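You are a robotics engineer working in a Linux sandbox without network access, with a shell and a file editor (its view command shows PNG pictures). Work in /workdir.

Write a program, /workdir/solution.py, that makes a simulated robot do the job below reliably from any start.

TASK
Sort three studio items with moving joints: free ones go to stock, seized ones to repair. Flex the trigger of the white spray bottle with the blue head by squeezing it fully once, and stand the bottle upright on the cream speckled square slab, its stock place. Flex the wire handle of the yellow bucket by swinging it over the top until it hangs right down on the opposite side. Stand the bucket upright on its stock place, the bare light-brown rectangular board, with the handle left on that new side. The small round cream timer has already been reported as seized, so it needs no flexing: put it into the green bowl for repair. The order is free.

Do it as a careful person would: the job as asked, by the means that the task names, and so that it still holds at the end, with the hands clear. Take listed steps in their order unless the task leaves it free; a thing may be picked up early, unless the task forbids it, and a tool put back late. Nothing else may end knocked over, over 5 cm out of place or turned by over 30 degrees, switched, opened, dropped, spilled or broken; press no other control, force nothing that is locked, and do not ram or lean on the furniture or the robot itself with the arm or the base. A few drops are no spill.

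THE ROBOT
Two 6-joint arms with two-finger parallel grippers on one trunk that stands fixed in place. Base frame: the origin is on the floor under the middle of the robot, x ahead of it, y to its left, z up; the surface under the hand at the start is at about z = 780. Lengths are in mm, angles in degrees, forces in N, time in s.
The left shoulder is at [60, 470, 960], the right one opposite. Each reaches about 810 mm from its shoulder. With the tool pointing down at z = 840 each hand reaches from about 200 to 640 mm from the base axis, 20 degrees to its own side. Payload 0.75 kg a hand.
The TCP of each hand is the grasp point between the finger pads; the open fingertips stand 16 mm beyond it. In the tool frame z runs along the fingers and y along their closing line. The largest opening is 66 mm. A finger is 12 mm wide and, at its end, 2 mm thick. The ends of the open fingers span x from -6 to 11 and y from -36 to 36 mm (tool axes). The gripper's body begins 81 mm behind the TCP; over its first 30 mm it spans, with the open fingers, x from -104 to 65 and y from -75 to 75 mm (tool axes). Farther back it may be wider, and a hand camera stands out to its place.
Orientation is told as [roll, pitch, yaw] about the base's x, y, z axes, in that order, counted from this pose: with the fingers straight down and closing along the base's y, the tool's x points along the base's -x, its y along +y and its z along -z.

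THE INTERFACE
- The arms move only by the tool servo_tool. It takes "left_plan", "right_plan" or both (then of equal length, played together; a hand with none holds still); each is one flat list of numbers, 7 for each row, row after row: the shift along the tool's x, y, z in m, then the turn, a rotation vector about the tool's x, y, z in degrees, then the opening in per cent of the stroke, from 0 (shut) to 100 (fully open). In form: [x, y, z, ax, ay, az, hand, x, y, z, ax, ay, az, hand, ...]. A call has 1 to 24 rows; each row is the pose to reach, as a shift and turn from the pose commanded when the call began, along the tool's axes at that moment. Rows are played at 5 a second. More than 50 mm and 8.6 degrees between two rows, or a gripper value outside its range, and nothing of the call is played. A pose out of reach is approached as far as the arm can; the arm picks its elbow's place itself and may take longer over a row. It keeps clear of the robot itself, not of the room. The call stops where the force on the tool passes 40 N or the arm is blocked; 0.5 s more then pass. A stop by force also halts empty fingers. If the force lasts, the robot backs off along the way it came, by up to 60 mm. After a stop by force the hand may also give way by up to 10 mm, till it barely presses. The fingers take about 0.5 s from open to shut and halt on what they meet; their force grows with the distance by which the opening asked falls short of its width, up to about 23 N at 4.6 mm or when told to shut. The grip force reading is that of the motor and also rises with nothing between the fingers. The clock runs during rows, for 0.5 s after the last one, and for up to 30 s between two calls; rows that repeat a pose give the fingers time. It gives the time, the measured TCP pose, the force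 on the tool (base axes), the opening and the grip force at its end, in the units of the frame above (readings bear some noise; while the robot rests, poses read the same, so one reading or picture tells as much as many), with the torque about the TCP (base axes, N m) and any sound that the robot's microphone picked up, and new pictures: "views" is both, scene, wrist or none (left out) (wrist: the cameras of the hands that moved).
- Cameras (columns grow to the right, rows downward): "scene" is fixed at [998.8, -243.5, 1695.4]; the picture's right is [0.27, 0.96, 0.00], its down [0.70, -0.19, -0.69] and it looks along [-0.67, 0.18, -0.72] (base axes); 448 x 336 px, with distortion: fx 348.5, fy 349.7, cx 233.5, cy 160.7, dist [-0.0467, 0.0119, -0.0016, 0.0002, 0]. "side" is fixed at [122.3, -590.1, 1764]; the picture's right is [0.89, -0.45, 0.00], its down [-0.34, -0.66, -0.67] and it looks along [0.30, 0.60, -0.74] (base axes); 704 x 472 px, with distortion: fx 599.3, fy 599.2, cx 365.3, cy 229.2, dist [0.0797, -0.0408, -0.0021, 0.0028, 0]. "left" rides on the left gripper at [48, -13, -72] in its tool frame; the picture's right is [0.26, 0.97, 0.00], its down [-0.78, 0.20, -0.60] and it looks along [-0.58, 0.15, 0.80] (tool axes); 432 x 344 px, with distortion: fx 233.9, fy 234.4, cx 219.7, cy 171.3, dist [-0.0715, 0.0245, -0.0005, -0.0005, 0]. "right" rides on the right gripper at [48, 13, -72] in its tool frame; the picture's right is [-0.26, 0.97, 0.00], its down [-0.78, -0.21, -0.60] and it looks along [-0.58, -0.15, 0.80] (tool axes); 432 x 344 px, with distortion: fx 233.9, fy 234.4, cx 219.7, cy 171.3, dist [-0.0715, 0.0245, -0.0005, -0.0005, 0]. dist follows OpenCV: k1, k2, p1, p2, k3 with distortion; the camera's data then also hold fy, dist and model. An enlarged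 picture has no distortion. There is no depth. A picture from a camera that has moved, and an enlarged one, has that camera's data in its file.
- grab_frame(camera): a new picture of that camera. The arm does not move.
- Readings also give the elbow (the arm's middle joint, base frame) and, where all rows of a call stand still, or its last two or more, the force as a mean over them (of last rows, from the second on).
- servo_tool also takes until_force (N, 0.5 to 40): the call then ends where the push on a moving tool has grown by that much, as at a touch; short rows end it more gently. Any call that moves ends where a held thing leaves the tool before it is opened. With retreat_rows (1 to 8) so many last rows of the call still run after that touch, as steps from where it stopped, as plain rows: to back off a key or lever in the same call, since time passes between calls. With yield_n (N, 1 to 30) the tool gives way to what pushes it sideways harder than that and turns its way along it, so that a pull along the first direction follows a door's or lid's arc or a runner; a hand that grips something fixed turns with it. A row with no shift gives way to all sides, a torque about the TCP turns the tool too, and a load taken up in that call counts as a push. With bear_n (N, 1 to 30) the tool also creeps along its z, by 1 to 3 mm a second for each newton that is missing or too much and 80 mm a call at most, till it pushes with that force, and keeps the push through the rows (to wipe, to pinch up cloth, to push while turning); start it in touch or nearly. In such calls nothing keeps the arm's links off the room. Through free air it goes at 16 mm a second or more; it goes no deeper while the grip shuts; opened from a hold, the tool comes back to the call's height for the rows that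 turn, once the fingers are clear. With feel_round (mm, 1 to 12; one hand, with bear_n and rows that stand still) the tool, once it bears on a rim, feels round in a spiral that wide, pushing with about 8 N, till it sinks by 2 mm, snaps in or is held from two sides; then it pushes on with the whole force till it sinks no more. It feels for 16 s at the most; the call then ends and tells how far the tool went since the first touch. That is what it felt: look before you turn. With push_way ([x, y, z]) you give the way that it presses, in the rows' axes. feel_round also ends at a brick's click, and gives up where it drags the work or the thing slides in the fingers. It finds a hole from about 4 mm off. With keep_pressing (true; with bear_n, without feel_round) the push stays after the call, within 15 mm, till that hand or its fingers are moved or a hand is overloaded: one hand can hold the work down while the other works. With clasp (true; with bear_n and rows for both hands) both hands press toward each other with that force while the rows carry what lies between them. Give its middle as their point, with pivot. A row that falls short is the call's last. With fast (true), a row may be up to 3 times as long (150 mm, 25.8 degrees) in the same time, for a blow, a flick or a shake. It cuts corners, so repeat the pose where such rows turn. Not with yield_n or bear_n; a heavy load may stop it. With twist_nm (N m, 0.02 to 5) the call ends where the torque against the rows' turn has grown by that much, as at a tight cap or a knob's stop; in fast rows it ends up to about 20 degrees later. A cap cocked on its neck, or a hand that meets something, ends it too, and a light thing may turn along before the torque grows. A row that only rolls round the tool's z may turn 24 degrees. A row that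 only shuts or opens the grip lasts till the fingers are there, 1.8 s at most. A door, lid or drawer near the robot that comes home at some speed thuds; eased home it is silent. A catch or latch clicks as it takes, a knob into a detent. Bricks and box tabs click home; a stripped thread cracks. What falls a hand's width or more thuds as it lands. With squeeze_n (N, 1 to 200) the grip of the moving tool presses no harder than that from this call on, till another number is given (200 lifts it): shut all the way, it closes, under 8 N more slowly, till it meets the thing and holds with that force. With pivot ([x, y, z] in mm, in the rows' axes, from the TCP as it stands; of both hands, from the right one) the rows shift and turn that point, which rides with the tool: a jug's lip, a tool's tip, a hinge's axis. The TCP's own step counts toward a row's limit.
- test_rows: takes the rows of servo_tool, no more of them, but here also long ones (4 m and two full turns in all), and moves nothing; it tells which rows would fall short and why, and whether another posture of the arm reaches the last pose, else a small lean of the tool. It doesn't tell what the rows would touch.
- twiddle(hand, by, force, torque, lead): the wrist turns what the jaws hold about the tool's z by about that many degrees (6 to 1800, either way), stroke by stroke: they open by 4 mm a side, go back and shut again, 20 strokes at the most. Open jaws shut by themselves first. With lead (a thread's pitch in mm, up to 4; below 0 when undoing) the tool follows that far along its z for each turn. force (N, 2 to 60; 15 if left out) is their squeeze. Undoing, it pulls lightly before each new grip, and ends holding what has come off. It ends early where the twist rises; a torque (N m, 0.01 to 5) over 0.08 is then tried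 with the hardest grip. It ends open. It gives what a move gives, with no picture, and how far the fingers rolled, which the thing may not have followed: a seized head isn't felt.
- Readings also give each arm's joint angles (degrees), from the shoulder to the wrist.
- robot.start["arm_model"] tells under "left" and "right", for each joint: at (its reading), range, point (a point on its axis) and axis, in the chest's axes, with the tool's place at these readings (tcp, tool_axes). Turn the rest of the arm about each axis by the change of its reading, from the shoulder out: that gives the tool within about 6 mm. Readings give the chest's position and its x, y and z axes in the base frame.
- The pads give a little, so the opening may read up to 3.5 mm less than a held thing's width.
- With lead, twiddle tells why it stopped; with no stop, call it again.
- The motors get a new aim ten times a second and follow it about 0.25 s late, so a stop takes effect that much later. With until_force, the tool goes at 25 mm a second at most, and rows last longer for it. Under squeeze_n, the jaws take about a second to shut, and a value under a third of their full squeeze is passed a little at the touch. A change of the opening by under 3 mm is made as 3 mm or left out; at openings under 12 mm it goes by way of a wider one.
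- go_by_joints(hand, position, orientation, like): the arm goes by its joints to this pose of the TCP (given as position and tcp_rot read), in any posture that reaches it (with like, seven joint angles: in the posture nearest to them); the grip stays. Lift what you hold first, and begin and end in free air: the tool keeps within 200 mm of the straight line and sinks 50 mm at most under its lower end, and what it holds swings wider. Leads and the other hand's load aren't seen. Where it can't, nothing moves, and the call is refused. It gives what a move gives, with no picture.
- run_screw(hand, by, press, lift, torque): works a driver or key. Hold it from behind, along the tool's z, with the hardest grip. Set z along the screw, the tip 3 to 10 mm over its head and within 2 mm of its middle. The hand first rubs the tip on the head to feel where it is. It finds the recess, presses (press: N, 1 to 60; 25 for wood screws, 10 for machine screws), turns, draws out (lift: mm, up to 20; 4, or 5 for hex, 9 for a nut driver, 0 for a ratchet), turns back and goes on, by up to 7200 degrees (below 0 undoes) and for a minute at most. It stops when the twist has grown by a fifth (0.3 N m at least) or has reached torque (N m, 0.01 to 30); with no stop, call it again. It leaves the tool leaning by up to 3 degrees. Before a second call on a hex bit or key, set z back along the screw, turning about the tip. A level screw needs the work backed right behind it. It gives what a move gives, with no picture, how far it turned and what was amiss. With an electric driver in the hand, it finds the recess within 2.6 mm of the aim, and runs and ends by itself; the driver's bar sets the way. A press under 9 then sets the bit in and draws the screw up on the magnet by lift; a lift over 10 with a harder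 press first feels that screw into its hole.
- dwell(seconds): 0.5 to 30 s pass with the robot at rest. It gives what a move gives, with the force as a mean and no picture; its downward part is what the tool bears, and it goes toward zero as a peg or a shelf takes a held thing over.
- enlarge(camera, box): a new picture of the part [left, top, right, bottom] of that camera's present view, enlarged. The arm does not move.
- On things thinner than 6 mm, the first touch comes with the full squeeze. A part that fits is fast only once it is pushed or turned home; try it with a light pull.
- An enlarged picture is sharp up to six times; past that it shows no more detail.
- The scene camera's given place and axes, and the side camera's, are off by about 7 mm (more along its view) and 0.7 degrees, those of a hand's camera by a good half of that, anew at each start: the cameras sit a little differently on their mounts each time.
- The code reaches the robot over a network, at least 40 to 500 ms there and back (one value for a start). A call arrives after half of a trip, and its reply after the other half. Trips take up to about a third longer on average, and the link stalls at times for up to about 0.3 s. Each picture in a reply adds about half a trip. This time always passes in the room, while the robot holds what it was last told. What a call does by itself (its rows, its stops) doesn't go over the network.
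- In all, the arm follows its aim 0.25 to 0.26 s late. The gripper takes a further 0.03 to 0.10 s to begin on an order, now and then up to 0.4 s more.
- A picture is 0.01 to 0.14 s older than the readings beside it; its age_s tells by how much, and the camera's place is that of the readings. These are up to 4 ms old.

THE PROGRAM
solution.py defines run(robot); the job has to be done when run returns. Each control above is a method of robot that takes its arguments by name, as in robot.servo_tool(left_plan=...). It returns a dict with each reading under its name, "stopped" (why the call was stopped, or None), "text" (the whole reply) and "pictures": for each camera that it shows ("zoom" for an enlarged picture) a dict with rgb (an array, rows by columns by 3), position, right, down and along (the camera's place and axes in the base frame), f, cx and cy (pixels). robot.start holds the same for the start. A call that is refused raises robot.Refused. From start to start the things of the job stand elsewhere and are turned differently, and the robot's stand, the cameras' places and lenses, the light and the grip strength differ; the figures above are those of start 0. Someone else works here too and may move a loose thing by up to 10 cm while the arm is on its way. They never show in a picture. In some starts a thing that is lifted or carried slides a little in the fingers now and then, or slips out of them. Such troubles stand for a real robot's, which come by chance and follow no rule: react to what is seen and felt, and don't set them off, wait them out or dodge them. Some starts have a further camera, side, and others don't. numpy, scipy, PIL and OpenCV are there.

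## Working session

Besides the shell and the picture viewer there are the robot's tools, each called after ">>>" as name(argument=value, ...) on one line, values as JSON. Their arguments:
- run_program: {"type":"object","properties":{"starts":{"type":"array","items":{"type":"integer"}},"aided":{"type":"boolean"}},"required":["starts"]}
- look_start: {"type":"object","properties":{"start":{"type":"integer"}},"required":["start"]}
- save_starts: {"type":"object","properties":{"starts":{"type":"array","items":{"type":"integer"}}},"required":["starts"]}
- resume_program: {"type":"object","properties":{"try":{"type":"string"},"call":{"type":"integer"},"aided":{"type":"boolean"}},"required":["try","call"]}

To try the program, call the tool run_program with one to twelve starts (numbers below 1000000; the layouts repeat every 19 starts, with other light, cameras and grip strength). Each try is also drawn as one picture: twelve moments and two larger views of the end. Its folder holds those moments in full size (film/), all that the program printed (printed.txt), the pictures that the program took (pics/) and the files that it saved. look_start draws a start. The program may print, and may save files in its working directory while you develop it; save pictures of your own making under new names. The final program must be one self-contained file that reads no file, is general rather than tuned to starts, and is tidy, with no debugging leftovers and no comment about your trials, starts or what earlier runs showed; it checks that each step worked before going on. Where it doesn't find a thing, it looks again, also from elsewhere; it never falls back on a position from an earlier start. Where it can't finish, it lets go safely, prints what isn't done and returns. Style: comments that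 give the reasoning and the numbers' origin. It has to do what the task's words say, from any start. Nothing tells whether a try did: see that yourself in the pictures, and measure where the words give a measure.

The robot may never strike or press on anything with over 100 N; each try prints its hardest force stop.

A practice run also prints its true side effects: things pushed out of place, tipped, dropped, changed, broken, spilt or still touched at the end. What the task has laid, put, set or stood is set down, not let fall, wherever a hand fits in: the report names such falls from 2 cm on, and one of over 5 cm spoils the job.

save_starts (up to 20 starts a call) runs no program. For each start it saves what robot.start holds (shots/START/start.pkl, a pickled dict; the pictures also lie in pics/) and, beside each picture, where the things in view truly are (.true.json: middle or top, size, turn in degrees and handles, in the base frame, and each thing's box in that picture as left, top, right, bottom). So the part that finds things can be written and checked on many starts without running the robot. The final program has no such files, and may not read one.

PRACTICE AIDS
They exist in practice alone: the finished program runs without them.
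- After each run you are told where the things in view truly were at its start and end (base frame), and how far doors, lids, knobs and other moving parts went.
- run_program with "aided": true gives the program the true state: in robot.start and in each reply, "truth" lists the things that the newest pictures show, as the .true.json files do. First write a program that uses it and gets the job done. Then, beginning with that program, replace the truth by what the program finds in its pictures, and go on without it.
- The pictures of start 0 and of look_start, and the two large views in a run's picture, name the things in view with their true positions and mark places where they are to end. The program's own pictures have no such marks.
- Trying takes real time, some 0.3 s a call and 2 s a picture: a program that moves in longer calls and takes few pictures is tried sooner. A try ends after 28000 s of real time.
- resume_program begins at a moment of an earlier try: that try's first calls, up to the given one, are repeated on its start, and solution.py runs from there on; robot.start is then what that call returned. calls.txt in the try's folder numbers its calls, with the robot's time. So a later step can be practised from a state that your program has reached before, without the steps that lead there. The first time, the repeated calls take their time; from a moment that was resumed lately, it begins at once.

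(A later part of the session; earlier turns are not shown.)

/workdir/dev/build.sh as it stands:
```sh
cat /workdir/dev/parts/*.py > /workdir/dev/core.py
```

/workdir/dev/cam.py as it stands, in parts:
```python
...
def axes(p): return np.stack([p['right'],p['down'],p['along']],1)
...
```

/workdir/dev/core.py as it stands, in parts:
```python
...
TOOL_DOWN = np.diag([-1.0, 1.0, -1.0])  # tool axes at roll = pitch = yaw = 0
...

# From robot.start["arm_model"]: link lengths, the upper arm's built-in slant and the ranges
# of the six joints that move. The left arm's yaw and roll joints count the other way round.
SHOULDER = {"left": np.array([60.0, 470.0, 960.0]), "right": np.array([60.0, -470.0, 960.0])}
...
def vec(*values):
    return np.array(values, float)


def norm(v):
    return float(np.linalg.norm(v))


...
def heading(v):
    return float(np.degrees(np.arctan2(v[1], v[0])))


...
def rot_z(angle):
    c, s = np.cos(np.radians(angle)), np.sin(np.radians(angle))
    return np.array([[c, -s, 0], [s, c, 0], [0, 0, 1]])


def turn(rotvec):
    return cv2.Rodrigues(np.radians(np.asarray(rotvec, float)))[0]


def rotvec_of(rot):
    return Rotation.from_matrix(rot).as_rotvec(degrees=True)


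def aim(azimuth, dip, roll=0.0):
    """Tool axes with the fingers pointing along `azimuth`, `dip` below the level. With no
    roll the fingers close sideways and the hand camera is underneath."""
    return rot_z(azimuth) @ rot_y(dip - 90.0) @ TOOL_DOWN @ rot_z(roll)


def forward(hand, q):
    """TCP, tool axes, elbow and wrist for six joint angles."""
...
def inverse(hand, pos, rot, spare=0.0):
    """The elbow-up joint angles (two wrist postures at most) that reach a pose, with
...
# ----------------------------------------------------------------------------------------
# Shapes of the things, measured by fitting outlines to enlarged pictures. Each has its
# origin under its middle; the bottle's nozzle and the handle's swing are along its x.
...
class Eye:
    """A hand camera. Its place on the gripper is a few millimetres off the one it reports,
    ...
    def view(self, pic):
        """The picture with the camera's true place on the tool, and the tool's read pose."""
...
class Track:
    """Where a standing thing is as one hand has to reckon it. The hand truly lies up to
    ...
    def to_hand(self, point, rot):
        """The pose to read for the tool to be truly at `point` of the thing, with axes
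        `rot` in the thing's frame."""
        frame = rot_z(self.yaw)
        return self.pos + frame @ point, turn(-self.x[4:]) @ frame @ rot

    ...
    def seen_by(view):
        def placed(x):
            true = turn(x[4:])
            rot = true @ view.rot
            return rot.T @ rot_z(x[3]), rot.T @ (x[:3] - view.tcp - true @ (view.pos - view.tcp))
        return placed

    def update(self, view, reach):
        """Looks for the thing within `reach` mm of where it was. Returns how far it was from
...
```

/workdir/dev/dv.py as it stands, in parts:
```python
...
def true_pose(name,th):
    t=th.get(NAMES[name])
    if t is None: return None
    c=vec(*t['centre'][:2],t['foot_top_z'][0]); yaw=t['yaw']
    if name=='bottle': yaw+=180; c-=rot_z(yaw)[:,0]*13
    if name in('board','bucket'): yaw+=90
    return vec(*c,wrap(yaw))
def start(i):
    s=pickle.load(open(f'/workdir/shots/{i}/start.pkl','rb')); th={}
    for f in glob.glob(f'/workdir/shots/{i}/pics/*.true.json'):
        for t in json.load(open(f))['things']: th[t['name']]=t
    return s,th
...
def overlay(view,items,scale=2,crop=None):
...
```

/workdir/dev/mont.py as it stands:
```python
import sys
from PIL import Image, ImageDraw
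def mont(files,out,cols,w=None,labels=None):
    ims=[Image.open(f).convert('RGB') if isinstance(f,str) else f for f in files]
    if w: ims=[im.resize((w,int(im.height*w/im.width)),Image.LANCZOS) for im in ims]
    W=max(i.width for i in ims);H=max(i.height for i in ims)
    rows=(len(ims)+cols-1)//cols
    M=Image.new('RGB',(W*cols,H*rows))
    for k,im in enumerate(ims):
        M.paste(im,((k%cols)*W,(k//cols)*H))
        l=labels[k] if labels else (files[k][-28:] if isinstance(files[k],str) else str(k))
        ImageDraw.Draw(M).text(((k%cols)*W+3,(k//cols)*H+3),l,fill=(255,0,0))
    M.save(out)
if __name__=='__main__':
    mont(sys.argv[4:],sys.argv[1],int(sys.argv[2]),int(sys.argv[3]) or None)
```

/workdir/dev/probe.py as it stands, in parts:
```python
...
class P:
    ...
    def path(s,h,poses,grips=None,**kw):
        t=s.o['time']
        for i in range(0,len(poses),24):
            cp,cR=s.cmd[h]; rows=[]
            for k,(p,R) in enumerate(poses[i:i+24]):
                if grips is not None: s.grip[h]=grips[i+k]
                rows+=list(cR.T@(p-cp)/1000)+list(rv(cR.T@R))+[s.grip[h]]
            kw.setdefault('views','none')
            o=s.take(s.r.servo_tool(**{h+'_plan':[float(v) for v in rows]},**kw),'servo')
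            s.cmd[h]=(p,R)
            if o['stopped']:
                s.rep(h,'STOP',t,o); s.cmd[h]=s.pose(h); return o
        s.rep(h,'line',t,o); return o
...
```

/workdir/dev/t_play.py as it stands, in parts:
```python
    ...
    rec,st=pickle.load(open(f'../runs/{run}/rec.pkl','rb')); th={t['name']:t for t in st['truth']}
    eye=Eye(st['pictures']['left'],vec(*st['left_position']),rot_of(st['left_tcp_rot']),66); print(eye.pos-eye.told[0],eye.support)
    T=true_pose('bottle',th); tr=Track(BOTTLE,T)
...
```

```bash
cd /workdir/dev; cat > parts/50_arm.py <<'E'
# ----------------------------------------------------------------------------------------
# The arms
# ----------------------------------------------------------------------------------------

STROKE = 66.0


class Trouble(Exception):
    """A step did not work out; the job is looked at afresh."""


class Arm:
    """One arm. Its joints are soft: each rests short of its command by a sag and by its
    friction, on the side it last moved to. Moves are given as joint angles to be read, and
    are sent with that lag added."""

    def __init__(self, robot, hand):
        self.robot, self.hand = robot, hand
        self.read(robot.start)
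        self.side = np.zeros(6)
        self.opening = STROKE
        self.eye = Eye(robot.start["pictures"][hand], self.pos, self.rot, self.gap)

    def read(self, reply):
        self.q = np.delete(vec(*reply[self.hand + "_joint angles"]), 2)
        self.pos = vec(*reply[self.hand + "_position"])
        self.rot = Rotation.from_euler("xyz", reply[self.hand + "_tcp_rot"],
                                       degrees=True).as_matrix() @ TOOL_DOWN
        self.gap = reply[self.hand + "_finger_gap"]
        self.grip = reply[self.hand + "_finger_force"]
        self.force = vec(*reply[self.hand + "_wrist_force"])

    def command(self, q, side):
        """The pose to command for the joints to come to rest at q. The shoulder's sag and
        friction grow with the hand's lever (fitted to free moves); the friction is taken a
        sixth too low, so that a joint never overshoots."""
        pos, _, _, wrist = forward(self.hand, q)
        lever = norm(((pos + wrist) / 2 - SHOULDER[self.hand])[:2]) / 1000
        sag = vec(0, 0.4 - 3.6 * lever, 0, 0, 0, 0)
        friction = vec(0.1, 1.85 * lever, 0.32, 0.1, 0.18, 0.12)
        return forward(self.hand, q + sag + side * friction)[:2]

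    def joints_for(self, pos, rot, near=None):
        near = self.q if near is None else near
        found = inverse(self.hand, pos, rot)
        if not found:
            raise Trouble(f"the {self.hand} hand can't reach {np.round(pos)}")
        return min(found, key=lambda q: np.abs(q - near).sum())

    def line(self, pos, rot, step=25.0):
        """Joint angles along a straight move, `step` mm (or a quarter as many degrees) apart."""
        spin = rotvec_of(rot @ self.rot.T)
        count = int(max(norm(pos - self.pos), 4 * norm(spin)) / step) + 1
        path = [self.q]
        for share in np.arange(1, count + 1) / count:
            path.append(self.joints_for(self.pos + share * (pos - self.pos),
                                        turn(share * spin) @ self.rot, path[-1]))
        return path[1:]

    def play(self, path, opening=None, **options):
        """Runs through the joint angles in `path`. Returns why it was stopped, or None."""
        self.opening = self.opening if opening is None else opening
        poses, anchor = [self.command(self.q, self.side)], self.q
        for q in path:
            moving = np.abs(q - anchor) > 0.07
            side = np.where(moving, np.sign(q - anchor), self.side)
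            if side[1] != self.side[1]:  # take up the shoulder's play before the rest sets off
                poses.append(self.command(anchor, side))
            poses.append(self.command(q, side))
            self.side, anchor = side, np.where(moving, q, anchor)
        steps = [poses[0]]
        for (a, rot_a), (b, rot_b) in zip(poses, poses[1:] + poses[-1:]):
            spin = rotvec_of(rot_b @ rot_a.T)
            count = int(max(norm(b - a) / 45, norm(spin) / 8)) + 1
            steps += [(a + k / count * (b - a), turn(k / count * spin) @ rot_a)
                      for k in range(1, count + 1)]
        while len(steps) > 1:
            (origin, axes), rows = steps[0], []
            for pos, rot in steps[1:25]:
                rows += [*(pos - origin) @ axes / 1000, *rotvec_of(axes.T @ rot),
                         100 * self.opening / STROKE]
            reply = self.robot.servo_tool(**{self.hand + "_plan": [float(v) for v in rows]},
                                          views="none", **options)
            self.read(reply)
            if reply["stopped"]:
                self.side = np.zeros(6)
                return reply["stopped"]
            steps = steps[24:]
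        return None

    def follow(self, path, opening=None, **options):
        stopped = self.play(path, opening, **options)
        if stopped:
            raise Trouble(f"the {self.hand} arm was stopped: {stopped}")

    def move(self, pos, rot, step=25.0, opening=None, within=None):
        """A straight move; with `within`, corrected till the reading is that near."""
        self.follow(self.line(pos, rot, step), opening)
        for _ in range(4 if within else 0):
            if norm(self.pos - pos) > within:
                self.follow(self.line(pos, rot, step))

    def fingers(self, opening, squeeze=200):
        self.follow([self.q] * 4, opening, squeeze_n=squeeze)

    def look(self):
        return self.eye.view(self.robot.grab_frame(camera=self.hand)["pictures"][self.hand])


E
sh build.sh
cat > lab.py <<'E'
"dev helpers for experiments inside a run"
from dv import *
import io,contextlib,sys
class Spy:
    "wraps robot: keeps truth, logs calls"
    def __init__(s,robot):
        s._r=robot; s.start=robot.start; s.Refused=robot.Refused; s.th={t['name']:t for t in robot.start.get('truth',[]) or []}; s.last=robot.start; s.n=0; s.time=robot.start['time']; s.pics=[]
    def __getattr__(s,name):
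        f=getattr(s._r,name)
        def call(**kw):
            o=f(**kw); s.n+=1
            for t in o.get('truth',[]) or []: s.th[t['name']]=t
            if 'time' in o and 'left_position' in o: s.last=o
            if 'time' in o: s.time=o['time']
            if o.get('pictures'): s.pics.append((s.n,name,kw if name!='servo_tool' else {},o['pictures'],{k:v for k,v in s.last.items() if k not in('pictures','text','truth','arm_model')},dict(s.th)))
            if o.get('stopped'): print('   STOPPED',o['stopped'])
            return o
        return call
    def save(s): pickle.dump((s.start,s.pics),open('spy.pkl','wb'))
def jpath(arm,q1,q0=None,step=30):
    q0=arm.q if q0 is None else q0
    fine=[q0+(q1-q0)*t for t in np.linspace(0,1,21)]; P=[forward(arm.hand,q) for q in fine]
    L=sum(max(norm(a[0]-b[0]),4.5*norm(rotvec_of(a[1]@b[1].T))) for a,b in zip(P,P[1:])); n=int(max(L/step,np.abs(q1-q0).max()/7))+1
    return [q0+(q1-q0)*k/n for k in range(1,n+1)]
def rep(tag,arm,pos=None,rot=None):
    print(tag,'t %.1f'%arm.robot.time,'p',arm.pos,*(['err',arm.pos-pos,rotvec_of(arm.rot@rot.T)] if pos is not None else []),'q',arm.q,'F',arm.force,'gap',arm.gap,arm.grip)
def shot(name,view,items,scale=2): overlay(view,items,scale).save(name+'.png')
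E
cat > ../solution.py <<'E'
import sys; sys.path.insert(0,'/workdir/dev')
from lab import *
def run(robot):
    R=Spy(robot); rs=np.random.RandomState(2)
    try:
        a=Arm(R,'left'); T=true_pose('bottle',R.th)
        p=T[:3]+[-160,60,260]; r=aim(-10,25)
        for q in inverse('left',p,r): print(q)
        q=min(inverse('left',p,r),key=lambda q:abs(q[3]))
        a.follow(jpath(a,q)); rep('j',a,p,r); print(q)
        for k in range(14):
            pn=p+rs.uniform(-1,1,3)*(25 if k%2==0 else 4)+[0,0,0]; errs=[]
            p=pn
            for i in range(5):
                a.move(p,r); errs.append(norm(a.pos-p))
                if errs[-1]<.8: break
            print(k,np.array(errs),a.pos-p,rotvec_of(a.rot@r.T))
        T=true_pose('timer',R.th); p=T[:3]+[0,0,160]; r=aim(-50,90)
        q=min(inverse('left',p,r),key=lambda q:abs(q[3]))
        a.move(a.pos+[-30,30,60],a.rot)
        a.follow(jpath(a,q)); rep('j',a,p,r); print(q)
        for k in range(10):
            pn=p+rs.uniform(-1,1,3)*(25 if k%2==0 else 4); errs=[]
            p=pn
            for i in range(5):
                a.move(p,r); errs.append(norm(a.pos-p))
                if errs[-1]<.8: break
            print(k,np.array(errs),a.pos-p,rotvec_of(a.rot@r.T))
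    finally: R.save()
E
```

```text
(no output)
```

>>> run_program(starts=[0], aided=true)

```text
start 0: the program ran to its end; ended at 107 s after 84 calls; force stops 0; side effects: none; picture: runs/006_start0/film.png
truly, at the start (base frame, mm): kitchen timer middle [304.0, 220.0, 797.0], turned 9.0 degrees; scrap bowl middle [324.0, 389.0, 806.0], turned 92.0 degrees; reclaim bucket handle middle [347.0, -240.0, 1018.0], turned to 93.0 degrees (shut 93.0, open -93.0); trigger of the water sprayer middle [570.0, 92.0, 939.0], turned to -0.0 degrees (shut 0.0, open 22.0); water sprayer middle [570.0, 63.0, 882.0], turned -90.0 degrees; kiln shelf middle [531.0, 311.0, 785.0], turned -85.0 degrees; reclaim bucket middle [480.0, -240.0, 912.0], turned -90.0 degrees; spare board middle [400.0, 20.0, 783.0], turned -90.0 degrees; dial middle [304.0, 220.0, 828.0], turned to 0.0 degrees (shut 0.0, open 355.0)
truly, at the end (base frame, mm): kitchen timer middle [304.0, 220.0, 797.0], turned 9.0 degrees; scrap bowl middle [324.0, 389.0, 806.0], turned 92.0 degrees; reclaim bucket handle middle [347.0, -240.0, 1018.0], turned to 93.0 degrees (shut 93.0, open -93.0); trigger of the water sprayer middle [570.0, 92.0, 939.0], turned to -0.0 degrees (shut 0.0, open 22.0); water sprayer middle [570.0, 63.0, 882.0], turned -90.0 degrees; kiln shelf middle [531.0, 311.0, 785.0], turned -85.0 degrees; reclaim bucket middle [480.0, -240.0, 912.0], turned -90.0 degrees; spare board middle [400.0, 20.0, 783.0], turned -90.0 degrees; dial middle [304.0, 220.0, 828.0], turned to 0.0 degrees (shut 0.0, open 355.0)
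truly, parts that move: reclaim bucket handle turns from 93 (shut) to -93 (open) degrees: 93 at the start, 93 to 93 on the way, 93 at the end; trigger of the water sprayer turns from 0 (shut) to 22 (open) degrees: -0 at the start, -0 to -0 on the way, -0 at the end; dial turns from 0 (shut) to 355 (open) degrees: 0 at the start, 0 to 0 on the way, 0 at the end
[ 62.4   7.5 107.2 -78.   47.2 101.3]
[ 62.4   7.5 107.2 102.  -47.2 -78.7]
j t 4.5 p [ 410.9  112.7 1038.5] err [ 0.9  2.7 -1.5] [0.2 0.1 0.4] q [ 62.2   7.5 107.4 -77.8  47.5 101.2] F [ 0.7 -1.4  5.8] gap 66.0 0.1
[ 62.4   7.5 107.2 -78.   47.2 101.3]
0 [0.7] [-0.1  0.4  0.6] [ 0.1 -0.1 -0.3]
1 [0.7] [-0.2 -0.7  0.2] [-0.3 -0.1  0.2]
2 [1.7 1.  0.4] [-0.1 -0.1  0.4] [-0.4  0.2 -0.2]
3 [1.2 0.9 1.2 0.8 2.2] [-0.3  2.  -0.8] [ 0.1 -0.2  0.4]
4 [2.6 0.7] [-0.4 -0.1 -0.6] [ 0.1  0.1 -0.2]
5 [0.7] [-0.3 -0.6 -0.1] [0.1 0.1 0.1]
6 [3.  1.  1.7 0.9 0.7] [0.  0.5 0.5] [-0.1 -0.3 -0.1]
7 [1.5 1.2 0.7] [-0.5 -0.4  0.3] [-0.   0.  -0.1]
8 [3.  0.9 0.6] [ 0.  -0.   0.5] [ 0.  -0.2 -0. ]
9 [2.3 1.7 1.6 1.2 1.9] [-0.6  0.8 -1.7] [ 0.1 -0.   0.1]
10 [2.2 1.5 3.3 1.9 0.8] [-0.  -0.6 -0.5] [-0.1  0.  -0.2]
11 [0.9 0.7] [ 0.   0.7 -0.2] [-0.1  0.1  0.3]
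12 [4.3 1.2 3.  1.5 0.8] [-0.2 -0.5  0.6] [ 0.   0.1 -0.2]
13 [2.9 2.7 0.6] [-0.1  0.5  0.2] [-0.2  0.1  0.3]
j t 62.5 p [303.1 219.5 940. ] err [-0.9 -0.5  0. ] [-0.  -0.3  0.2] q [ 45.9   2.4 110.6  -0.2  66.8  -3.9] F [ 8.5 -9.7 -2.6] gap 66.0 0.1
[ 45.7   2.6 110.4  -0.   67.   -4.3]
0 [3.  1.2 1.8 1.4 1.6] [-0.6 -0.7 -1.4] [-0.1  0.2  0.1]
1 [0.5] [0.  0.4 0.2] [-0.  -0.1  0.1]
2 [2.  1.1 0.9 0.5] [-0.3  0.3  0.1] [-0.1  0.   0.1]
3 [1.6 1.3 1.2 1.1 0.9] [-0.   0.8  0.3] [ 0.  0. -0.]
4 [4.3 2.  1.9 0.6] [ 0.2  0.5 -0.1] [0.2 0.1 0.1]
5 [1.3 1.1 2.2 2.1 1.4] [ 1.  -0.8  0.5] [-0.2 -0.3  0.3]
6 [3.1 0.5] [-0.1 -0.5  0.1] [-0.1  0.2  0.3]
7 [1.7 1.5 2.  0.8 0.4] [-0.3  0.3 -0.2] [-0.1 -0.3  0. ]
8 [4.9 1.6 0.7] [-0.6 -0.  -0.4] [ 0.1 -0.2 -0.1]
9 [1.  1.3 0.7] [-0.7 -0.1  0.1] [ 0.2 -0.2 -0. ]
```

```bash
cd /workdir/dev; cat >> lab.py <<'E'
def goto(a,p,r,key=lambda q:abs(q[3])):
    q=min(inverse(a.hand,p,r),key=key); a.follow(jpath(a,q))
N=[0]
def see(a,tr,reach,tag='',T=None,extra=[]):
    v=a.look(); off=tr.update(v,reach); N[0]+=1
    shot('v%02d'%N[0],v,[(tr.shape,Track.seen_by(v)(tr.x))]+extra)
    print('  see',N[0],tag,'off',None if off is None else round(off,1),'x',tr.x-(0 if T is None else np.r_[T,0,0,0]),'sd',np.sqrt(np.diag(tr.cov)),'sup %.2f'%tr.support)
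    return off
E
cat > ../solution.py <<'E'
import sys; sys.path.insert(0,'/workdir/dev')
from lab import *
def run(robot):
    R=Spy(robot)
    try:
        a=Arm(R,'left'); T=true_pose('timer',R.th); B=true_pose('bowl',R.th)
        az=heading(T[:3]-SHOULDER['left']); T[3]=az; B[3]=az
        tr=Track(TIMER,T); r=aim(0,90)
        goto(a,*tr.to_hand(vec(-60,0,200),r)); see(a,tr,60,T=T)
        for pt in ([-30,0,140],[0,0,105],[0,0,86],[0,0,84]):
            p,rr=tr.to_hand(vec(*pt),r); a.move(p,rr,within=1.2); rep('',a,p,rr); 
            if see(a,tr,20,T=T) is None: see(a,tr,130,T=T)
        for pt in ([0,0,66],[0,0,36]):
            p,rr=tr.to_hand(vec(*pt),r); a.move(p,rr,step=8,within=2); rep('',a,p,rr); see(a,tr,8,T=T)
        a.fingers(0); rep('shut',a); see(a,tr,8,T=T)
        a.move(a.pos+[0,0,80],a.rot,step=12); rep('up',a); a.look(); print(R.th['kitchen timer'])
        tb=Track(BOWL,B); tb.x[:3]+=tr.x[:3]-T[:3]; tb.x[4:]=tr.x[4:]
        for pt in ([0,-110,130],[0,-60,130],[0,0,130],[0,0,100]):
            p,rr=tb.to_hand(vec(*pt),r); a.move(p,rr,within=2); rep('',a,p,rr); see(a,tb,30,T=B); print(R.th['kitchen timer']['centre'])
        for z in range(60,28,-4):
            p,rr=tb.to_hand(vec(0,0,z),r); p[:2]=a.pos[:2]; a.follow(a.line(p,rr,8)); rep(str(z),a,p,rr)
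        a.fingers(66); rep('open',a)
        a.move(a.pos+[0,0,120],a.rot,step=12); a.look()
    finally: R.save()
E
```

```text
(no output)
```

>>> run_program(starts=[0], aided=true)

```text
start 0: the program ran to its end; ended at 60 s after 49 calls; force stops 0; side effects: none; picture: runs/007_start0/film.png
truly, at the start (base frame, mm): kitchen timer middle [304.0, 220.0, 797.0], turned 9.0 degrees; scrap bowl middle [324.0, 389.0, 806.0], turned 92.0 degrees; reclaim bucket handle middle [347.0, -240.0, 1018.0], turned to 93.0 degrees (shut 93.0, open -93.0); trigger of the water sprayer middle [570.0, 92.0, 939.0], turned to -0.0 degrees (shut 0.0, open 22.0); water sprayer middle [570.0, 63.0, 882.0], turned -90.0 degrees; kiln shelf middle [531.0, 311.0, 785.0], turned -85.0 degrees; reclaim bucket middle [480.0, -240.0, 912.0], turned -90.0 degrees; spare board middle [400.0, 20.0, 783.0], turned -90.0 degrees; dial middle [304.0, 220.0, 828.0], turned to 0.0 degrees (shut 0.0, open 355.0)
truly, at the end (base frame, mm): kitchen timer middle [320.0, 389.0, 804.0], turned 15.0 degrees; scrap bowl middle [323.0, 389.0, 806.0], turned 94.0 degrees; reclaim bucket handle middle [347.0, -240.0, 1018.0], turned to 93.0 degrees (shut 93.0, open -93.0); trigger of the water sprayer middle [570.0, 92.0, 939.0], turned to -0.0 degrees (shut 0.0, open 22.0); water sprayer middle [570.0, 63.0, 882.0], turned -90.0 degrees; kiln shelf middle [531.0, 311.0, 785.0], turned -85.0 degrees; reclaim bucket middle [480.0, -240.0, 912.0], turned -90.0 degrees; spare board middle [400.0, 20.0, 783.0], turned -90.0 degrees; dial middle [320.0, 389.0, 835.0], turned to 0.0 degrees (shut 0.0, open 355.0); clay scrap middle [679.0, 425.0, 783.0], turned -90.0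 degrees; clay scrap middle [708.0, 445.0, 792.0], turned -87.0 degrees; clay scrap middle [720.0, 447.0, 783.0], turned -90.0 degrees; paper pattern middle [720.0, 290.0, 781.0], its own corners [[591.0, 327.0, 780.0], [668.0, 169.0, 780.0], [839.0, 252.0, 786.0], [777.0, 380.0, 787.0]], 100% lying open; clay scrap middle [748.0, 451.0, 790.0], turned -90.0 degrees
truly, parts that move: reclaim bucket handle turns from 93 (shut) to -93 (open) degrees: 93 at the start, 93 to 93 on the way, 93 at the end; trigger of the water sprayer turns from 0 (shut) to 22 (open) degrees: -0 at the start, -0 to -0 on the way, -0 at the end; dial turns from 0 (shut) to 355 (open) degrees: 0 at the start, 0 to 0 on the way, 0 at the end
 115.2   3.9  59.1  -3.2] F [  0.8  -0.4 -10.9] gap 61.1 23.0
{'name': 'kitchen timer', 'centre': [304.0, 222.0, 873.0], 'size': [62.0, 62.0, 34.0], 'yaw': 10.0, 'tilt': 1, 'foot_top_z': [855.0, 891.0]}
 t 33.5 p [243.6 313.9 910.4] err [-0.6  0.6 -0.6] [0.1 0.2 0.2] q [ 37.4 -13.3 134.6   4.1  60.1  -9.3] F [ 9.4 -7.9 -5. ] gap 61.1 22.6
  see 9  off 10.2 x [-7.   8.2 -3.3 -0.1  3.  -1.5 -1.2] sd [3.7 4.1 5.4 2.3 1.9 1.5 2.3] sup 0.57
[247.0, 315.0, 892.0]
 t 37.0 p [273.1 355.8 906.5] err [-0.9  0.5 -0.2] [-0.1  0.1  0.1] q [ 25.3 -13.5 135.7   4.1  58.  -21.4] F [  1.2  -0.6 -12.7] gap 61.1 22.9
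  see 10  off 7.9 x [-4.1  1.  -2.1 -0.2  3.  -1.1 -2.6] sd [1.8 2.6 4.7 2.1 1.5 1.4 1.9] sup 0.57
[276.0, 357.0, 888.0]
 t 40.4 p [319.8 390.1 908.5] err [-0.1  0.1  0.6] [ 0.  -0.1  0.3] q [ 14.8  -8.1 129.8   3.6  58.5 -30. ] F [-8.7  3.5  0. ] gap 61.1 23.2
  see 11  off None x [-4.1  1.  -2.1 -0.2  3.  -1.1 -2.6] sd [1.8 2.6 4.7 2.1 1.5 1.4 1.9] sup 0.47
[322.0, 391.0, 890.0]
 t 43.4 p [320.2 390.1 877.7] err [ 0.3  0.1 -0.2] [0.1 0.  0.1] q [ 14.9  -4.1 132.5   3.8  51.9 -30.7] F [ 2.3 -2.   5.5] gap 61.1 23.5
  see 12  off None x [-4.1  1.  -2.1 -0.2  3.  -1.1 -2.6] sd [1.8 2.6 4.7 2.1 1.5 1.4 1.9] sup 0.48
[322.0, 391.0, 859.0]
60 t 46.0 p [320.  390.6 837.9] err [-0.2  0.5  0. ] [ 0.2 -0.   0.4] q [ 14.8   1.8 135.5   4.3  42.9 -31.2] F [ 1.6 -1.2  5.6] gap 61.1 22.6
56 t 47.1 p [319.3 390.3 834.4] err [-0.7 -0.3  0.5] [-0.1  0.4 -0.2] q [ 14.6   2.5 135.6   4.9  42.5 -32.5] F [ 1.5 -2.3  4.3] gap 61.1 23.4
52 t 48.2 p [318.8 390.6 829.3] err [-0.5  0.3 -0.6] [-0.2 -0.2 -0.1] q [ 14.6   3.  136.4   5.   40.7 -32.6] F [ 2.4 -1.3  5.7] gap 61.1 22.9
48 t 49.4 p [317.8 390.7 825.6] err [-1.   0.1 -0.3] [-0.1  0.2 -0.2] q [ 14.7   3.7 136.5   5.   40.4 -32.6] F [0.8 1.6 5.1] gap 61.1 22.3
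44 t 50.5 p [319.  390.6 822.9] err [ 1.2 -0.1  1. ] [-0.1 -0.1  0.1] q [ 14.7   4.2 136.5   5.   39.6 -32.4] F [-0.1 -0.7  7.9] gap 61.1 23.1
40 t 51.6 p [320.1 390.3 822. ] err [ 1.1 -0.3  4.1] [-0.2 -0.5  0.2] q [ 14.7   4.3 136.7   5.1  38.9 -32.4] F [-0.8  0.4 22.8] gap 60.8 23.0
36 t 53.0 p [322.8 389.1 816.2] err [ 2.7 -1.2  2.3] [-0.3 -1.1 -0.1] q [ 14.8   5.5 136.8   5.3  37.  -32.9] F [-4.9  1.  26.9] gap 60.8 22.8
32 t 54.1 p [324.2 388.5 809.8] err [ 1.4 -0.6 -0.1] [-0.1 -0.3  0. ] q [ 14.8   7.3 136.1   5.3  36.7 -32.8] F [-12.5   2.3  24. ] gap 61.1 23.2
open t 55.8 p [323.7 388.9 807.6] q [ 14.8   7.8 136.1   5.4  36.5 -32.6] F [-7.3  0.8 17.3] gap 65.4 0.0
```

```bash
cd /workdir; head -18 runs/007_start0/printed.txt; python3 dev/mont.py dev/m.png 4 480 runs/007_start0/v*.png
```

```text
  see 1  off 1.6 x [ 1.1 -0.1 -1.2  0.   2.3 -3.1 -0. ] sd [3.  3.3 1.8 2.4 1.  0.8 2.4] sup 0.84
 t 6.6 p [284.4 241.  917.9] err [ 0.3 -0.3 -0.9] [-0.1  0.2 -0.1] q [ 43.1   0.  118.4   4.5  62.5  -4.7] F [10.9 -8.8  0.8] gap 66.0 0.0
  see 2  off 2.4 x [ 0.8  0.6  1.   0.1  2.5 -3.3 -0.1] sd [1.3 1.4 0.8 2.3 0.7 0.6 2.3] sup 0.96
 t 9.8 p [305.4 219.9 885.4] err [ 0.6 -0.7 -0.6] [-0.3  0.1 -0.1] q [ 43.1   8.  115.1   5.   57.6  -5.3] F [-9.8  7.4  2.5] gap 66.0 0.0
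  see 3  off 2.7 x [-1.8  0.2  0.9 -0.   2.6 -2.8 -0.8] sd [0.6 0.7 0.6 2.2 0.6 0.5 2.1] sup 0.98
 t 15.0 p [302.  219.1 866.6] err [-0.2 -1.1 -0.3] [-0.1  0.1  0.4] q [ 43.7   9.6 117.2   5.   53.4  -3.9] F [ 8.2 -8.3 -4.4] gap 66.0 0.0
  see 4  off 0.7 x [-1.5  0.7  1.4  0.   2.5 -2.7 -0.9] sd [0.4 0.5 0.5 2.2 0.6 0.5 2.1] sup 0.99
 t 20.3 p [301.7 220.6 866.1] err [-0.8 -0.1  0.7] [-0.   0.1  0.3] q [ 43.7   9.5 117.5   4.7  53.4  -3.6] F [-7.   6.9 -0.6] gap 66.0 0.0
  see 5  off 0.2 x [-1.7  0.6  1.5  0.   2.4 -2.6 -0.9] sd [0.4 0.4 0.4 2.1 0.5 0.5 2. ] sup 0.99
 t 22.3 p [302.8 219.9 848.7] err [ 0.5 -0.7  1.2] [-0.4 -0.2  0. ] q [ 43.7  11.6 118.7   4.9  49.7  -4.3] F [2.5 0.2 6. ] gap 66.0 0.1
  see 6  off 0.6 x [-1.2  0.8  1.3  0.   2.4 -2.6 -0.9] sd [0.3 0.3 0.4 2.1 0.5 0.5 2. ] sup 0.97
 t 24.6 p [302.3 221.3 816.9] err [-0.5  0.5 -0.4] [-0.  -0.1 -0.1] q [ 43.7  15.9 120.1   5.   44.3  -4.8] F [ 2.1 -2.7  6.7] gap 66.0 0.0
  see 7  off 0.8 x [-0.8  1.4  1.1  0.   2.1 -3.  -0.9] sd [0.3 0.2 0.3 2.1 0.6 0.5 2.1] sup 0.90
shut t 27.1 p [302.2 221.6 816.6] q [ 43.7  16.  120.1   5.   44.3  -4.8] F [-0.4  0.7  5.5] gap 61.1 23.4
  see 8  off 0.4 x [-1.1  1.1  1.   0.1  2.  -3.1 -0.9] sd [0.2 0.2 0.3 2.  0.5 0.5 2.1] sup 0.87
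up t 30.1 p [301.4 222.9 892.2] q [ 43.7   6.8 115.2   3.9  59.1  -3.2] F [  0.8  -0.4 -10.9] gap 61.1 23.0
{'name': 'kitchen timer', 'centre': [304.0, 222.0, 873.0], 'size': [62.0, 62.0, 34.0], 'yaw': 10.0, 'tilt': 1, 'foot_top_z': [855.0, 891.0]}
 t 33.5 p [243.6 313.9 910.4] err [-0.6  0.6 -0.6] [0.1 0.2 0.2] q [ 37.4 -13.3 134.6   4.1  60.1  -9.3] F [ 9.4 -7.9 -5. ] gap 61.1 22.6
```

View /workdir/dev/m.png

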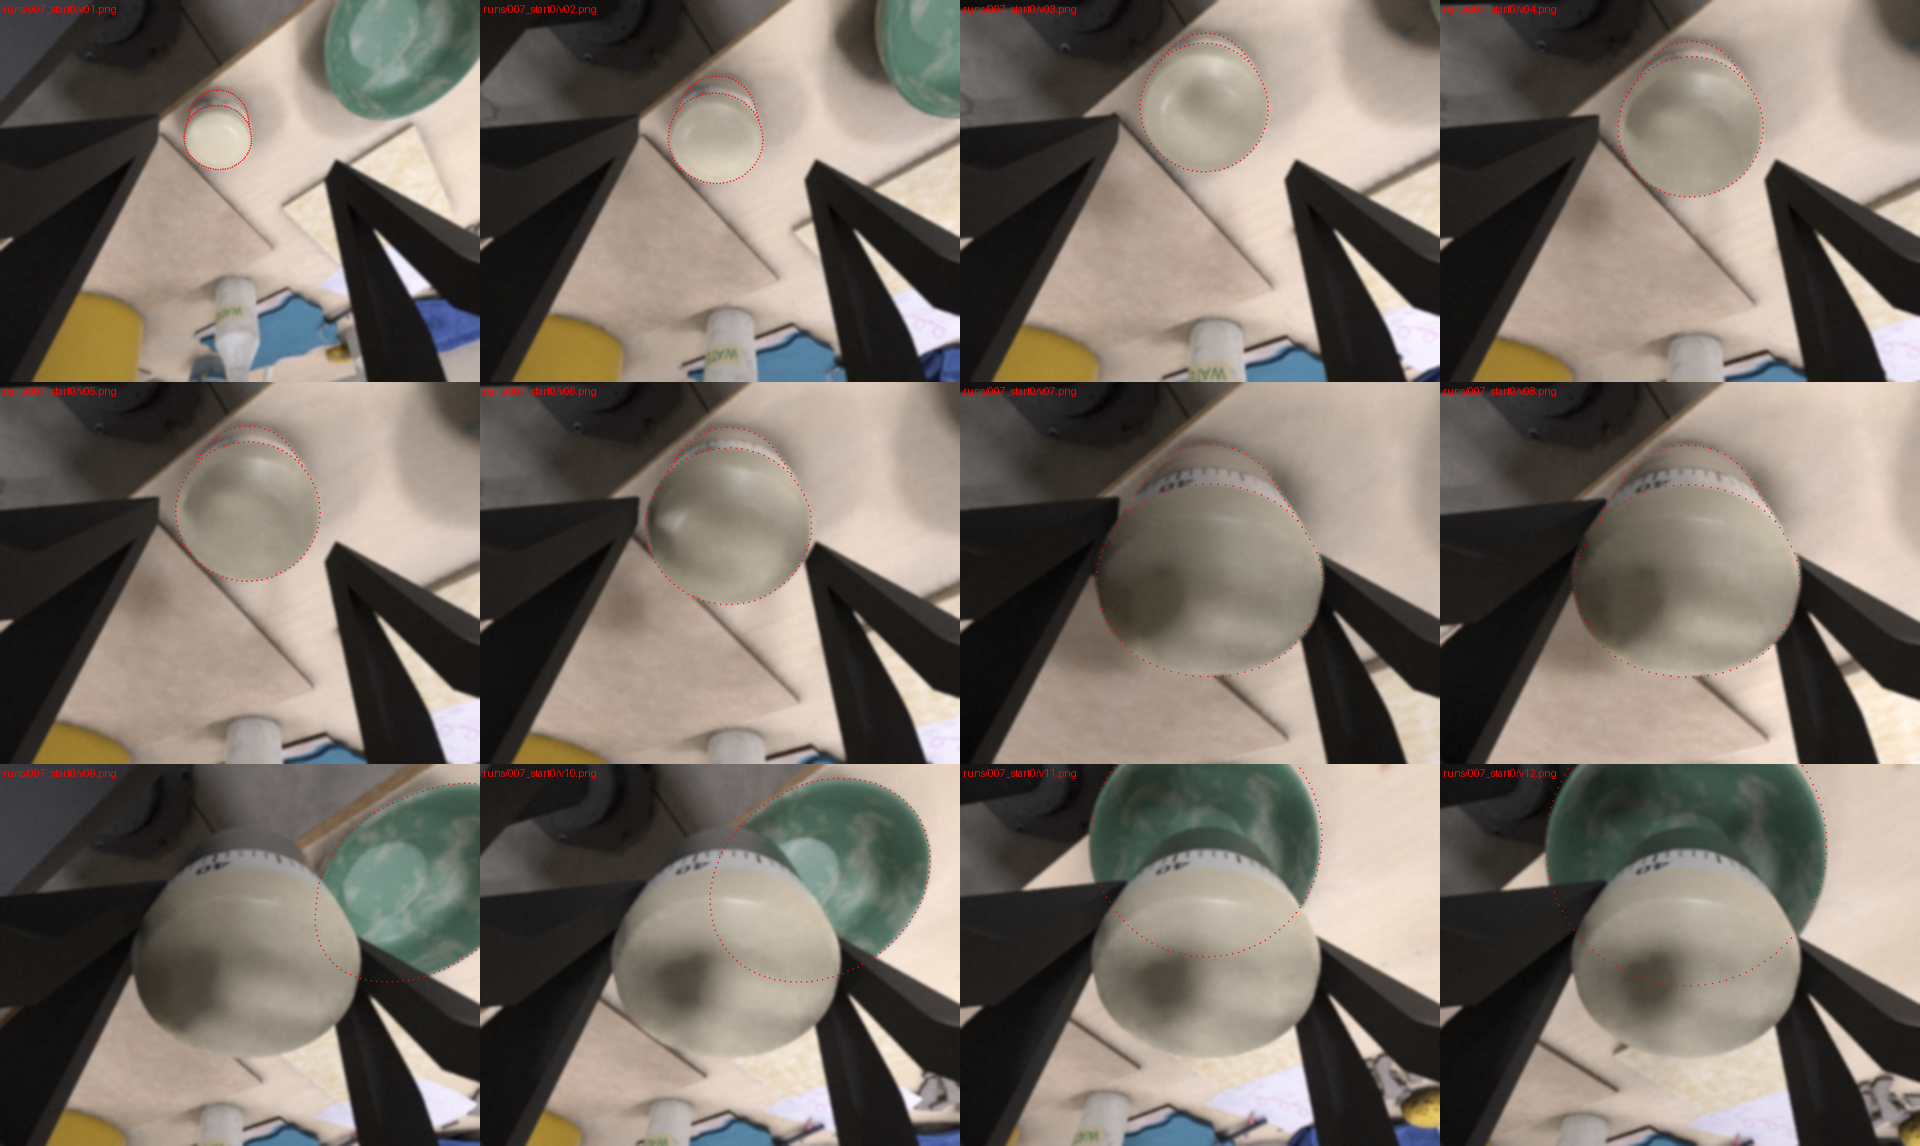

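```bash
cd /workdir/dev; cat > ../solution.py <<'E'
import sys; sys.path.insert(0,'/workdir/dev')
from lab import *
def run(robot):
    R=Spy(robot)
    def tell():
        b=R.th['water sprayer']; print('     trig',R.th['trigger of the water sprayer']['now'],b['centre'],b['yaw'],b['tilt'])
    try:
        a=Arm(R,'left'); T=true_pose('bottle',R.th); S=true_pose('slab',R.th)
        tr=Track(BOTTLE,T); r=aim(-95,12); ax=r[:,2]; G=vec(15.5,0,172)-8*ax
        p,rr=tr.to_hand(G-110*ax,r)
        goto(a,p+[0,0,80],rr); a.move(p,rr); see(a,tr,60,T=T)
        for d in (70,40,22,20):
            p,rr=tr.to_hand(G-d*ax,r); a.move(p,rr,within=1.2); rep('',a,p,rr); 
            if see(a,tr,20,T=T) is None: see(a,tr,130,T=T)
        for d in (10,0):
            p,rr=tr.to_hand(G-d*ax,r); a.move(p,rr,step=5,within=2); rep('',a,p,rr); see(a,tr,8,T=T); tell()
        for o in (60,56,52,48,0):
            a.fingers(o); rep('o %d'%o,a); see(a,tr,8,T=T); tell()
        a.fingers(66); rep('open',a); see(a,tr,8,T=T); tell()
        p,rr=tr.to_hand(G-40*ax,r); a.move(p,rr,step=8); see(a,tr,12,T=T); tell()
        G=vec(0,0,146)
        for d in (45,40):
            p,rr=tr.to_hand(G-d*ax,r); a.move(p,rr,step=10,opening=44,within=1.5); see(a,tr,12,T=T)
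        p,rr=tr.to_hand(G,r); a.move(p,rr,step=8,within=2); see(a,tr,8,T=T); tell()
        a.fingers(0); rep('shut',a); see(a,tr,8,T=T); tell()
        p0=a.pos.copy(); p=p0+[0,0,40]; a.move(p,rr,step=6); rep('up',a,p,rr); a.look(); tell()
        a.move(p,rr,within=1.5); rep('up',a,p,rr); a.look(); tell()
        p=p+np.r_[(S-T)[:2],0]; rr=rot_z(-10)@rr; a.move(p,rr,step=15,within=3); rep('over',a,p,rr); a.look(); tell()
        a.move(p-[0,0,12],rr,step=5); rep('low',a)
        print(a.play(a.line(p-[0,0,55],rr,3),until_force=6)); rep('touch',a); a.look(); tell()
        a.fingers(44); rep('open',a); a.look(); tell()
        a.move(a.pos-60*a.rot[:,2],a.rot,step=10); rep('back',a); a.look(); tell()
    finally: R.save()
E
```

```text
(no output)
```

>>> run_program(starts=[0], aided=true)

```text
start 0: the program crashed; ended at 55 s after 40 calls; force stops 1, the hardest at 40 N; side effects: none; picture: runs/008_start0/film.png
truly, at the start (base frame, mm): kitchen timer middle [304.0, 220.0, 797.0], turned 9.0 degrees; scrap bowl middle [324.0, 389.0, 806.0], turned 92.0 degrees; reclaim bucket handle middle [347.0, -240.0, 1018.0], turned to 93.0 degrees (shut 93.0, open -93.0); trigger of the water sprayer middle [570.0, 92.0, 939.0], turned to -0.0 degrees (shut 0.0, open 22.0); water sprayer middle [570.0, 63.0, 882.0], turned -90.0 degrees; kiln shelf middle [531.0, 311.0, 785.0], turned -85.0 degrees; reclaim bucket middle [480.0, -240.0, 912.0], turned -90.0 degrees; spare board middle [400.0, 20.0, 783.0], turned -90.0 degrees; dial middle [304.0, 220.0, 828.0], turned to 0.0 degrees (shut 0.0, open 355.0)
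truly, at the end (base frame, mm): kitchen timer middle [304.0, 220.0, 797.0], turned 9.0 degrees; scrap bowl middle [324.0, 389.0, 806.0], turned 92.0 degrees; reclaim bucket handle middle [347.0, -240.0, 1018.0], turned to 93.0 degrees (shut 93.0, open -93.0); trigger of the water sprayer middle [557.0, 67.0, 939.0], turned to -0.0 degrees (shut 0.0, open 22.0); water sprayer middle [555.0, 38.0, 882.0], turned -94.0 degrees; kiln shelf middle [531.0, 311.0, 785.0], turned -85.0 degrees; reclaim bucket middle [480.0, -240.0, 912.0], turned -90.0 degrees; spare board middle [397.0, 19.0, 783.0], turned -90.0 degrees; dial middle [304.0, 220.0, 828.0], turned to 0.0 degrees (shut 0.0, open 355.0); clay slab middle [778.0, 4.0, 796.0], turned -90.0 degrees; ware board middle [777.0, -8.0, 783.0], turned -90.0 degrees; sgraffito tool middle [773.0, 174.0, 794.0], turned -80.0 degrees; pencil middle [772.0, 201.0, 784.0], turned -33.0 degrees; paper pattern middle [720.0, 290.0, 781.0], its own corners [[591.0, 327.0, 780.0], [668.0, 169.0, 780.0], [839.0, 252.0, 786.0], [777.0, 380.0, 787.0]], 100% lying open; slip brush middle [752.0, -192.0, 841.0], turned -56.0 degrees; slip cup middle [792.0, -192.0, 808.0], turned -90.0 degrees
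truly, parts that move: reclaim bucket handle turns from 93 (shut) to -93 (open) degrees: 93 at the start, 93 to 93 on the way, 93 at the end; trigger of the water sprayer turns from 0 (shut) to 22 (open) degrees: -0 at the start, -0 to -0 on the way, -0 at the end; dial turns from 0 (shut) to 355 (open) degrees: 0 at the start, 0 to 0 on the way, 0 at the end
 [578.0, 63.0, 884.0] -88.0 5
o 56 t 30.1 p [567.1  82.2 947.6] q [ 50.   38.9  83.3  77.6 -45.7 -54. ] F [-8.3  7.9  2.8] gap 56.1 0.0
  see 10  off None x [ 5.  16.5 -6.7  0.8  4.  -2.  -0.9] sd [0.8 1.  0.6 1.9 0.3 0.8 1.9] sup 0.11
     trig -0.0 [579.0, 62.0, 884.0] -88.0 5
o 52 t 32.3 p [567.4  82.  947.8] q [ 50.   39.   83.2  77.6 -45.7 -54. ] F [-8.5  8.6  3.1] gap 52.1 0.6
  see 11  off None x [ 5.  16.5 -6.7  0.8  4.  -2.  -0.9] sd [0.8 1.  0.6 1.9 0.3 0.8 1.9] sup 0.09
     trig -0.0 [580.0, 63.0, 884.0] -89.0 5
o 48 t 34.7 p [567.5  81.8 947.8] q [ 50.   39.   83.2  77.5 -45.7 -53.8] F [-5.6  6.1  4.6] gap 48.0 0.0
  see 12  off None x [ 5.  16.5 -6.7  0.8  4.  -2.  -0.9] sd [0.8 1.  0.6 1.9 0.3 0.8 1.9] sup 0.05
     trig -0.0 [580.0, 64.0, 884.0] -90.0 5
o 0 t 37.2 p [567.9  82.1 947.5] q [ 50.   39.1  83.2  77.4 -45.7 -53.9] F [-5.3  5.6  2.3] gap 0.0 16.1
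  see 13  off None x [ 5.  16.5 -6.7  0.8  4.  -2.  -0.9] sd [0.8 1.  0.6 1.9 0.3 0.8 1.9] sup 0.01
     trig -0.0 [570.0, 59.0, 883.0] -91.0 1
open t 44.2 p [568.8  82.9 946.9] q [ 49.9  39.2  83.1  77.4 -45.8 -53.9] F [-1.7  3.1  3.4] gap 7.8 0.0
  see 14  off None x [ 5.  16.5 -6.7  0.8  4.  -2.  -0.9] sd [0.8 1.  0.6 1.9 0.3 0.8 1.9] sup 0.08
     trig -0.0 [571.0, 57.0, 883.0] -92.0 1
  see 15  off None x [ 5.  16.5 -6.7  0.8  4.  -2.  -0.9] sd [0.8 1.  0.6 1.9 0.3 0.8 1.9] sup 0.03
     trig -0.0 [541.0, 60.0, 885.0] -90.0 7
   STOPPED stopped in row 3 (left hand): the force on the tool passed its limit at 40 N (the readings are from after the stop); the commanded pose is now the measured one
Traceback (most recent call last):
  File "solution.py", line 23, in run
    p,rr=tr.to_hand(G-d*ax,r); a.move(p,rr,step=10,opening=44,within=1.5); see(a,tr,12,T=T)
                               ~~~~~~^^^^^^^^^^^^^^^^^^^^^^^^^^^^^^^^^^^^
  File "/workdir/dev/core.py", line 615, in move
    self.follow(self.line(pos, rot, step))
    ~~~~~~~~~~~^^^^^^^^^^^^^^^^^^^^^^^^^^^
  File "/workdir/dev/core.py", line 608, in follow
    raise Trouble(f"the {self.hand} arm was stopped: {stopped}")
core.Trouble: the left arm was stopped: stopped in row 3 (left hand): the force on the tool passed its limit at 40 N (the readings are from after the stop); the commanded pose is now the measured one
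```

```bash
cd /workdir; head -22 runs/008_start0/printed.txt; python3 dev/mont.py dev/m.png 4 480 $(ls runs/008_start0/v*.png | head -12)
```

```text
  see 1  off 21.3 x [ 6.4 18.8 -7.8  3.   3.4 -1.9 -0.8] sd [1.2 4.9 2.7 2.9 0.3 1.3 2.3] sup 0.84
 t 11.0 p [499.3  87.9 960.1] err [-0.1  1.  -0.4] [-0.2 -0.4  0.1] q [ 56.9  31.4  95.1  79.6 -53.9 -50.6] F [-9.6 12.3  3.5] gap 66.0 0.0
  see 2  off 1.7 x [ 5.4 18.  -6.7  1.6  3.7 -2.3 -0.6] sd [1.1 2.9 1.4 2.3 0.3 1.  2.2] sup 0.78
 t 12.8 p [528.5  85.5 955.2] err [ 0.4 -0.7 -0.1] [-0.1 -0.   0.2] q [ 53.6  34.   90.9  78.1 -49.5 -51.9] F [-11.2  11.7   4.1] gap 66.0 0.0
  see 3  off 0.8 x [ 5.8 17.4 -6.4  1.4  4.1 -2.  -0.7] sd [0.9 1.7 0.9 2.1 0.3 0.8 2. ] sup 0.61
 t 16.8 p [546.   85.  951.6] err [-0.2  0.3 -0.2] [ 0.  -0.2  0.3] q [ 51.9  36.2  87.9  76.9 -48.2 -51.7] F [-8.1 12.6  3.7] gap 66.0 0.1
  see 4  off 1.2 x [ 5.  16.5 -6.7  0.8  4.  -2.  -0.9] sd [0.8 1.  0.6 1.9 0.3 0.8 1.9] sup 0.51
 t 19.8 p [547.1  83.1 951.3] err [-0.3 -0.9  0.2] [ 0.1 -0.1 -0.1] q [ 51.7  36.3  87.8  76.5 -47.3 -51.9] F [-2.4  1.4 -6.7] gap 66.0 0.1
  see 5  off None x [ 5.  16.5 -6.7  0.8  4.  -2.  -0.9] sd [0.8 1.  0.6 1.9 0.3 0.8 1.9] sup 0.47
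  see 6  off None x [ 5.  16.5 -6.7  0.8  4.  -2.  -0.9] sd [0.8 1.  0.6 1.9 0.3 0.8 1.9] sup 0.46
 t 23.7 p [557.2  83.  948.4] err [ 0.  -0.3 -0.7] [-0.2 -0.1  0. ] q [ 50.8  37.7  85.9  76.2 -46.6 -52. ] F [-12.2  12.    3.8] gap 66.0 0.0
  see 7  off None x [ 5.  16.5 -6.7  0.8  4.  -2.  -0.9] sd [0.8 1.  0.6 1.9 0.3 0.8 1.9] sup 0.48
     trig -0.0 [572.0, 62.0, 883.0] -89.0 1
 t 25.6 p [566.6  82.5 948.5] err [-0.3 -0.1  1.5] [-0.1  0.1  0.2] q [ 50.1  38.8  83.5  77.4 -45.8 -53.9] F [-12.9  12.1   3.8] gap 66.0 0.2
  see 8  off None x [ 5.  16.5 -6.7  0.8  4.  -2.  -0.9] sd [0.8 1.  0.6 1.9 0.3 0.8 1.9] sup 0.12
     trig -0.0 [578.0, 62.0, 884.0] -89.0 5
o 60 t 27.9 p [566.8  82.3 947.6] q [ 50.1  38.9  83.4  77.6 -45.8 -54. ] F [-8.7 10.1  3.1] gap 60.1 0.1
  see 9  off None x [ 5.  16.5 -6.7  0.8  4.  -2.  -0.9] sd [0.8 1.  0.6 1.9 0.3 0.8 1.9] sup 0.11
     trig -0.0 [578.0, 63.0, 884.0] -88.0 5
o 56 t 30.1 p [567.1  82.2 947.6] q [ 50.   38.9  83.3  77.6 -45.7 -54. ] F [-8.3  7.9  2.8] gap 56.1 0.0
  see 10  off None x [ 5.  16.5 -6.7  0.8  4.  -2.  -0.9] sd [0.8 1.  0.6 1.9 0.3 0.8 1.9] sup 0.11
     trig -0.0 [579.0, 62.0, 884.0] -88.0 5
```

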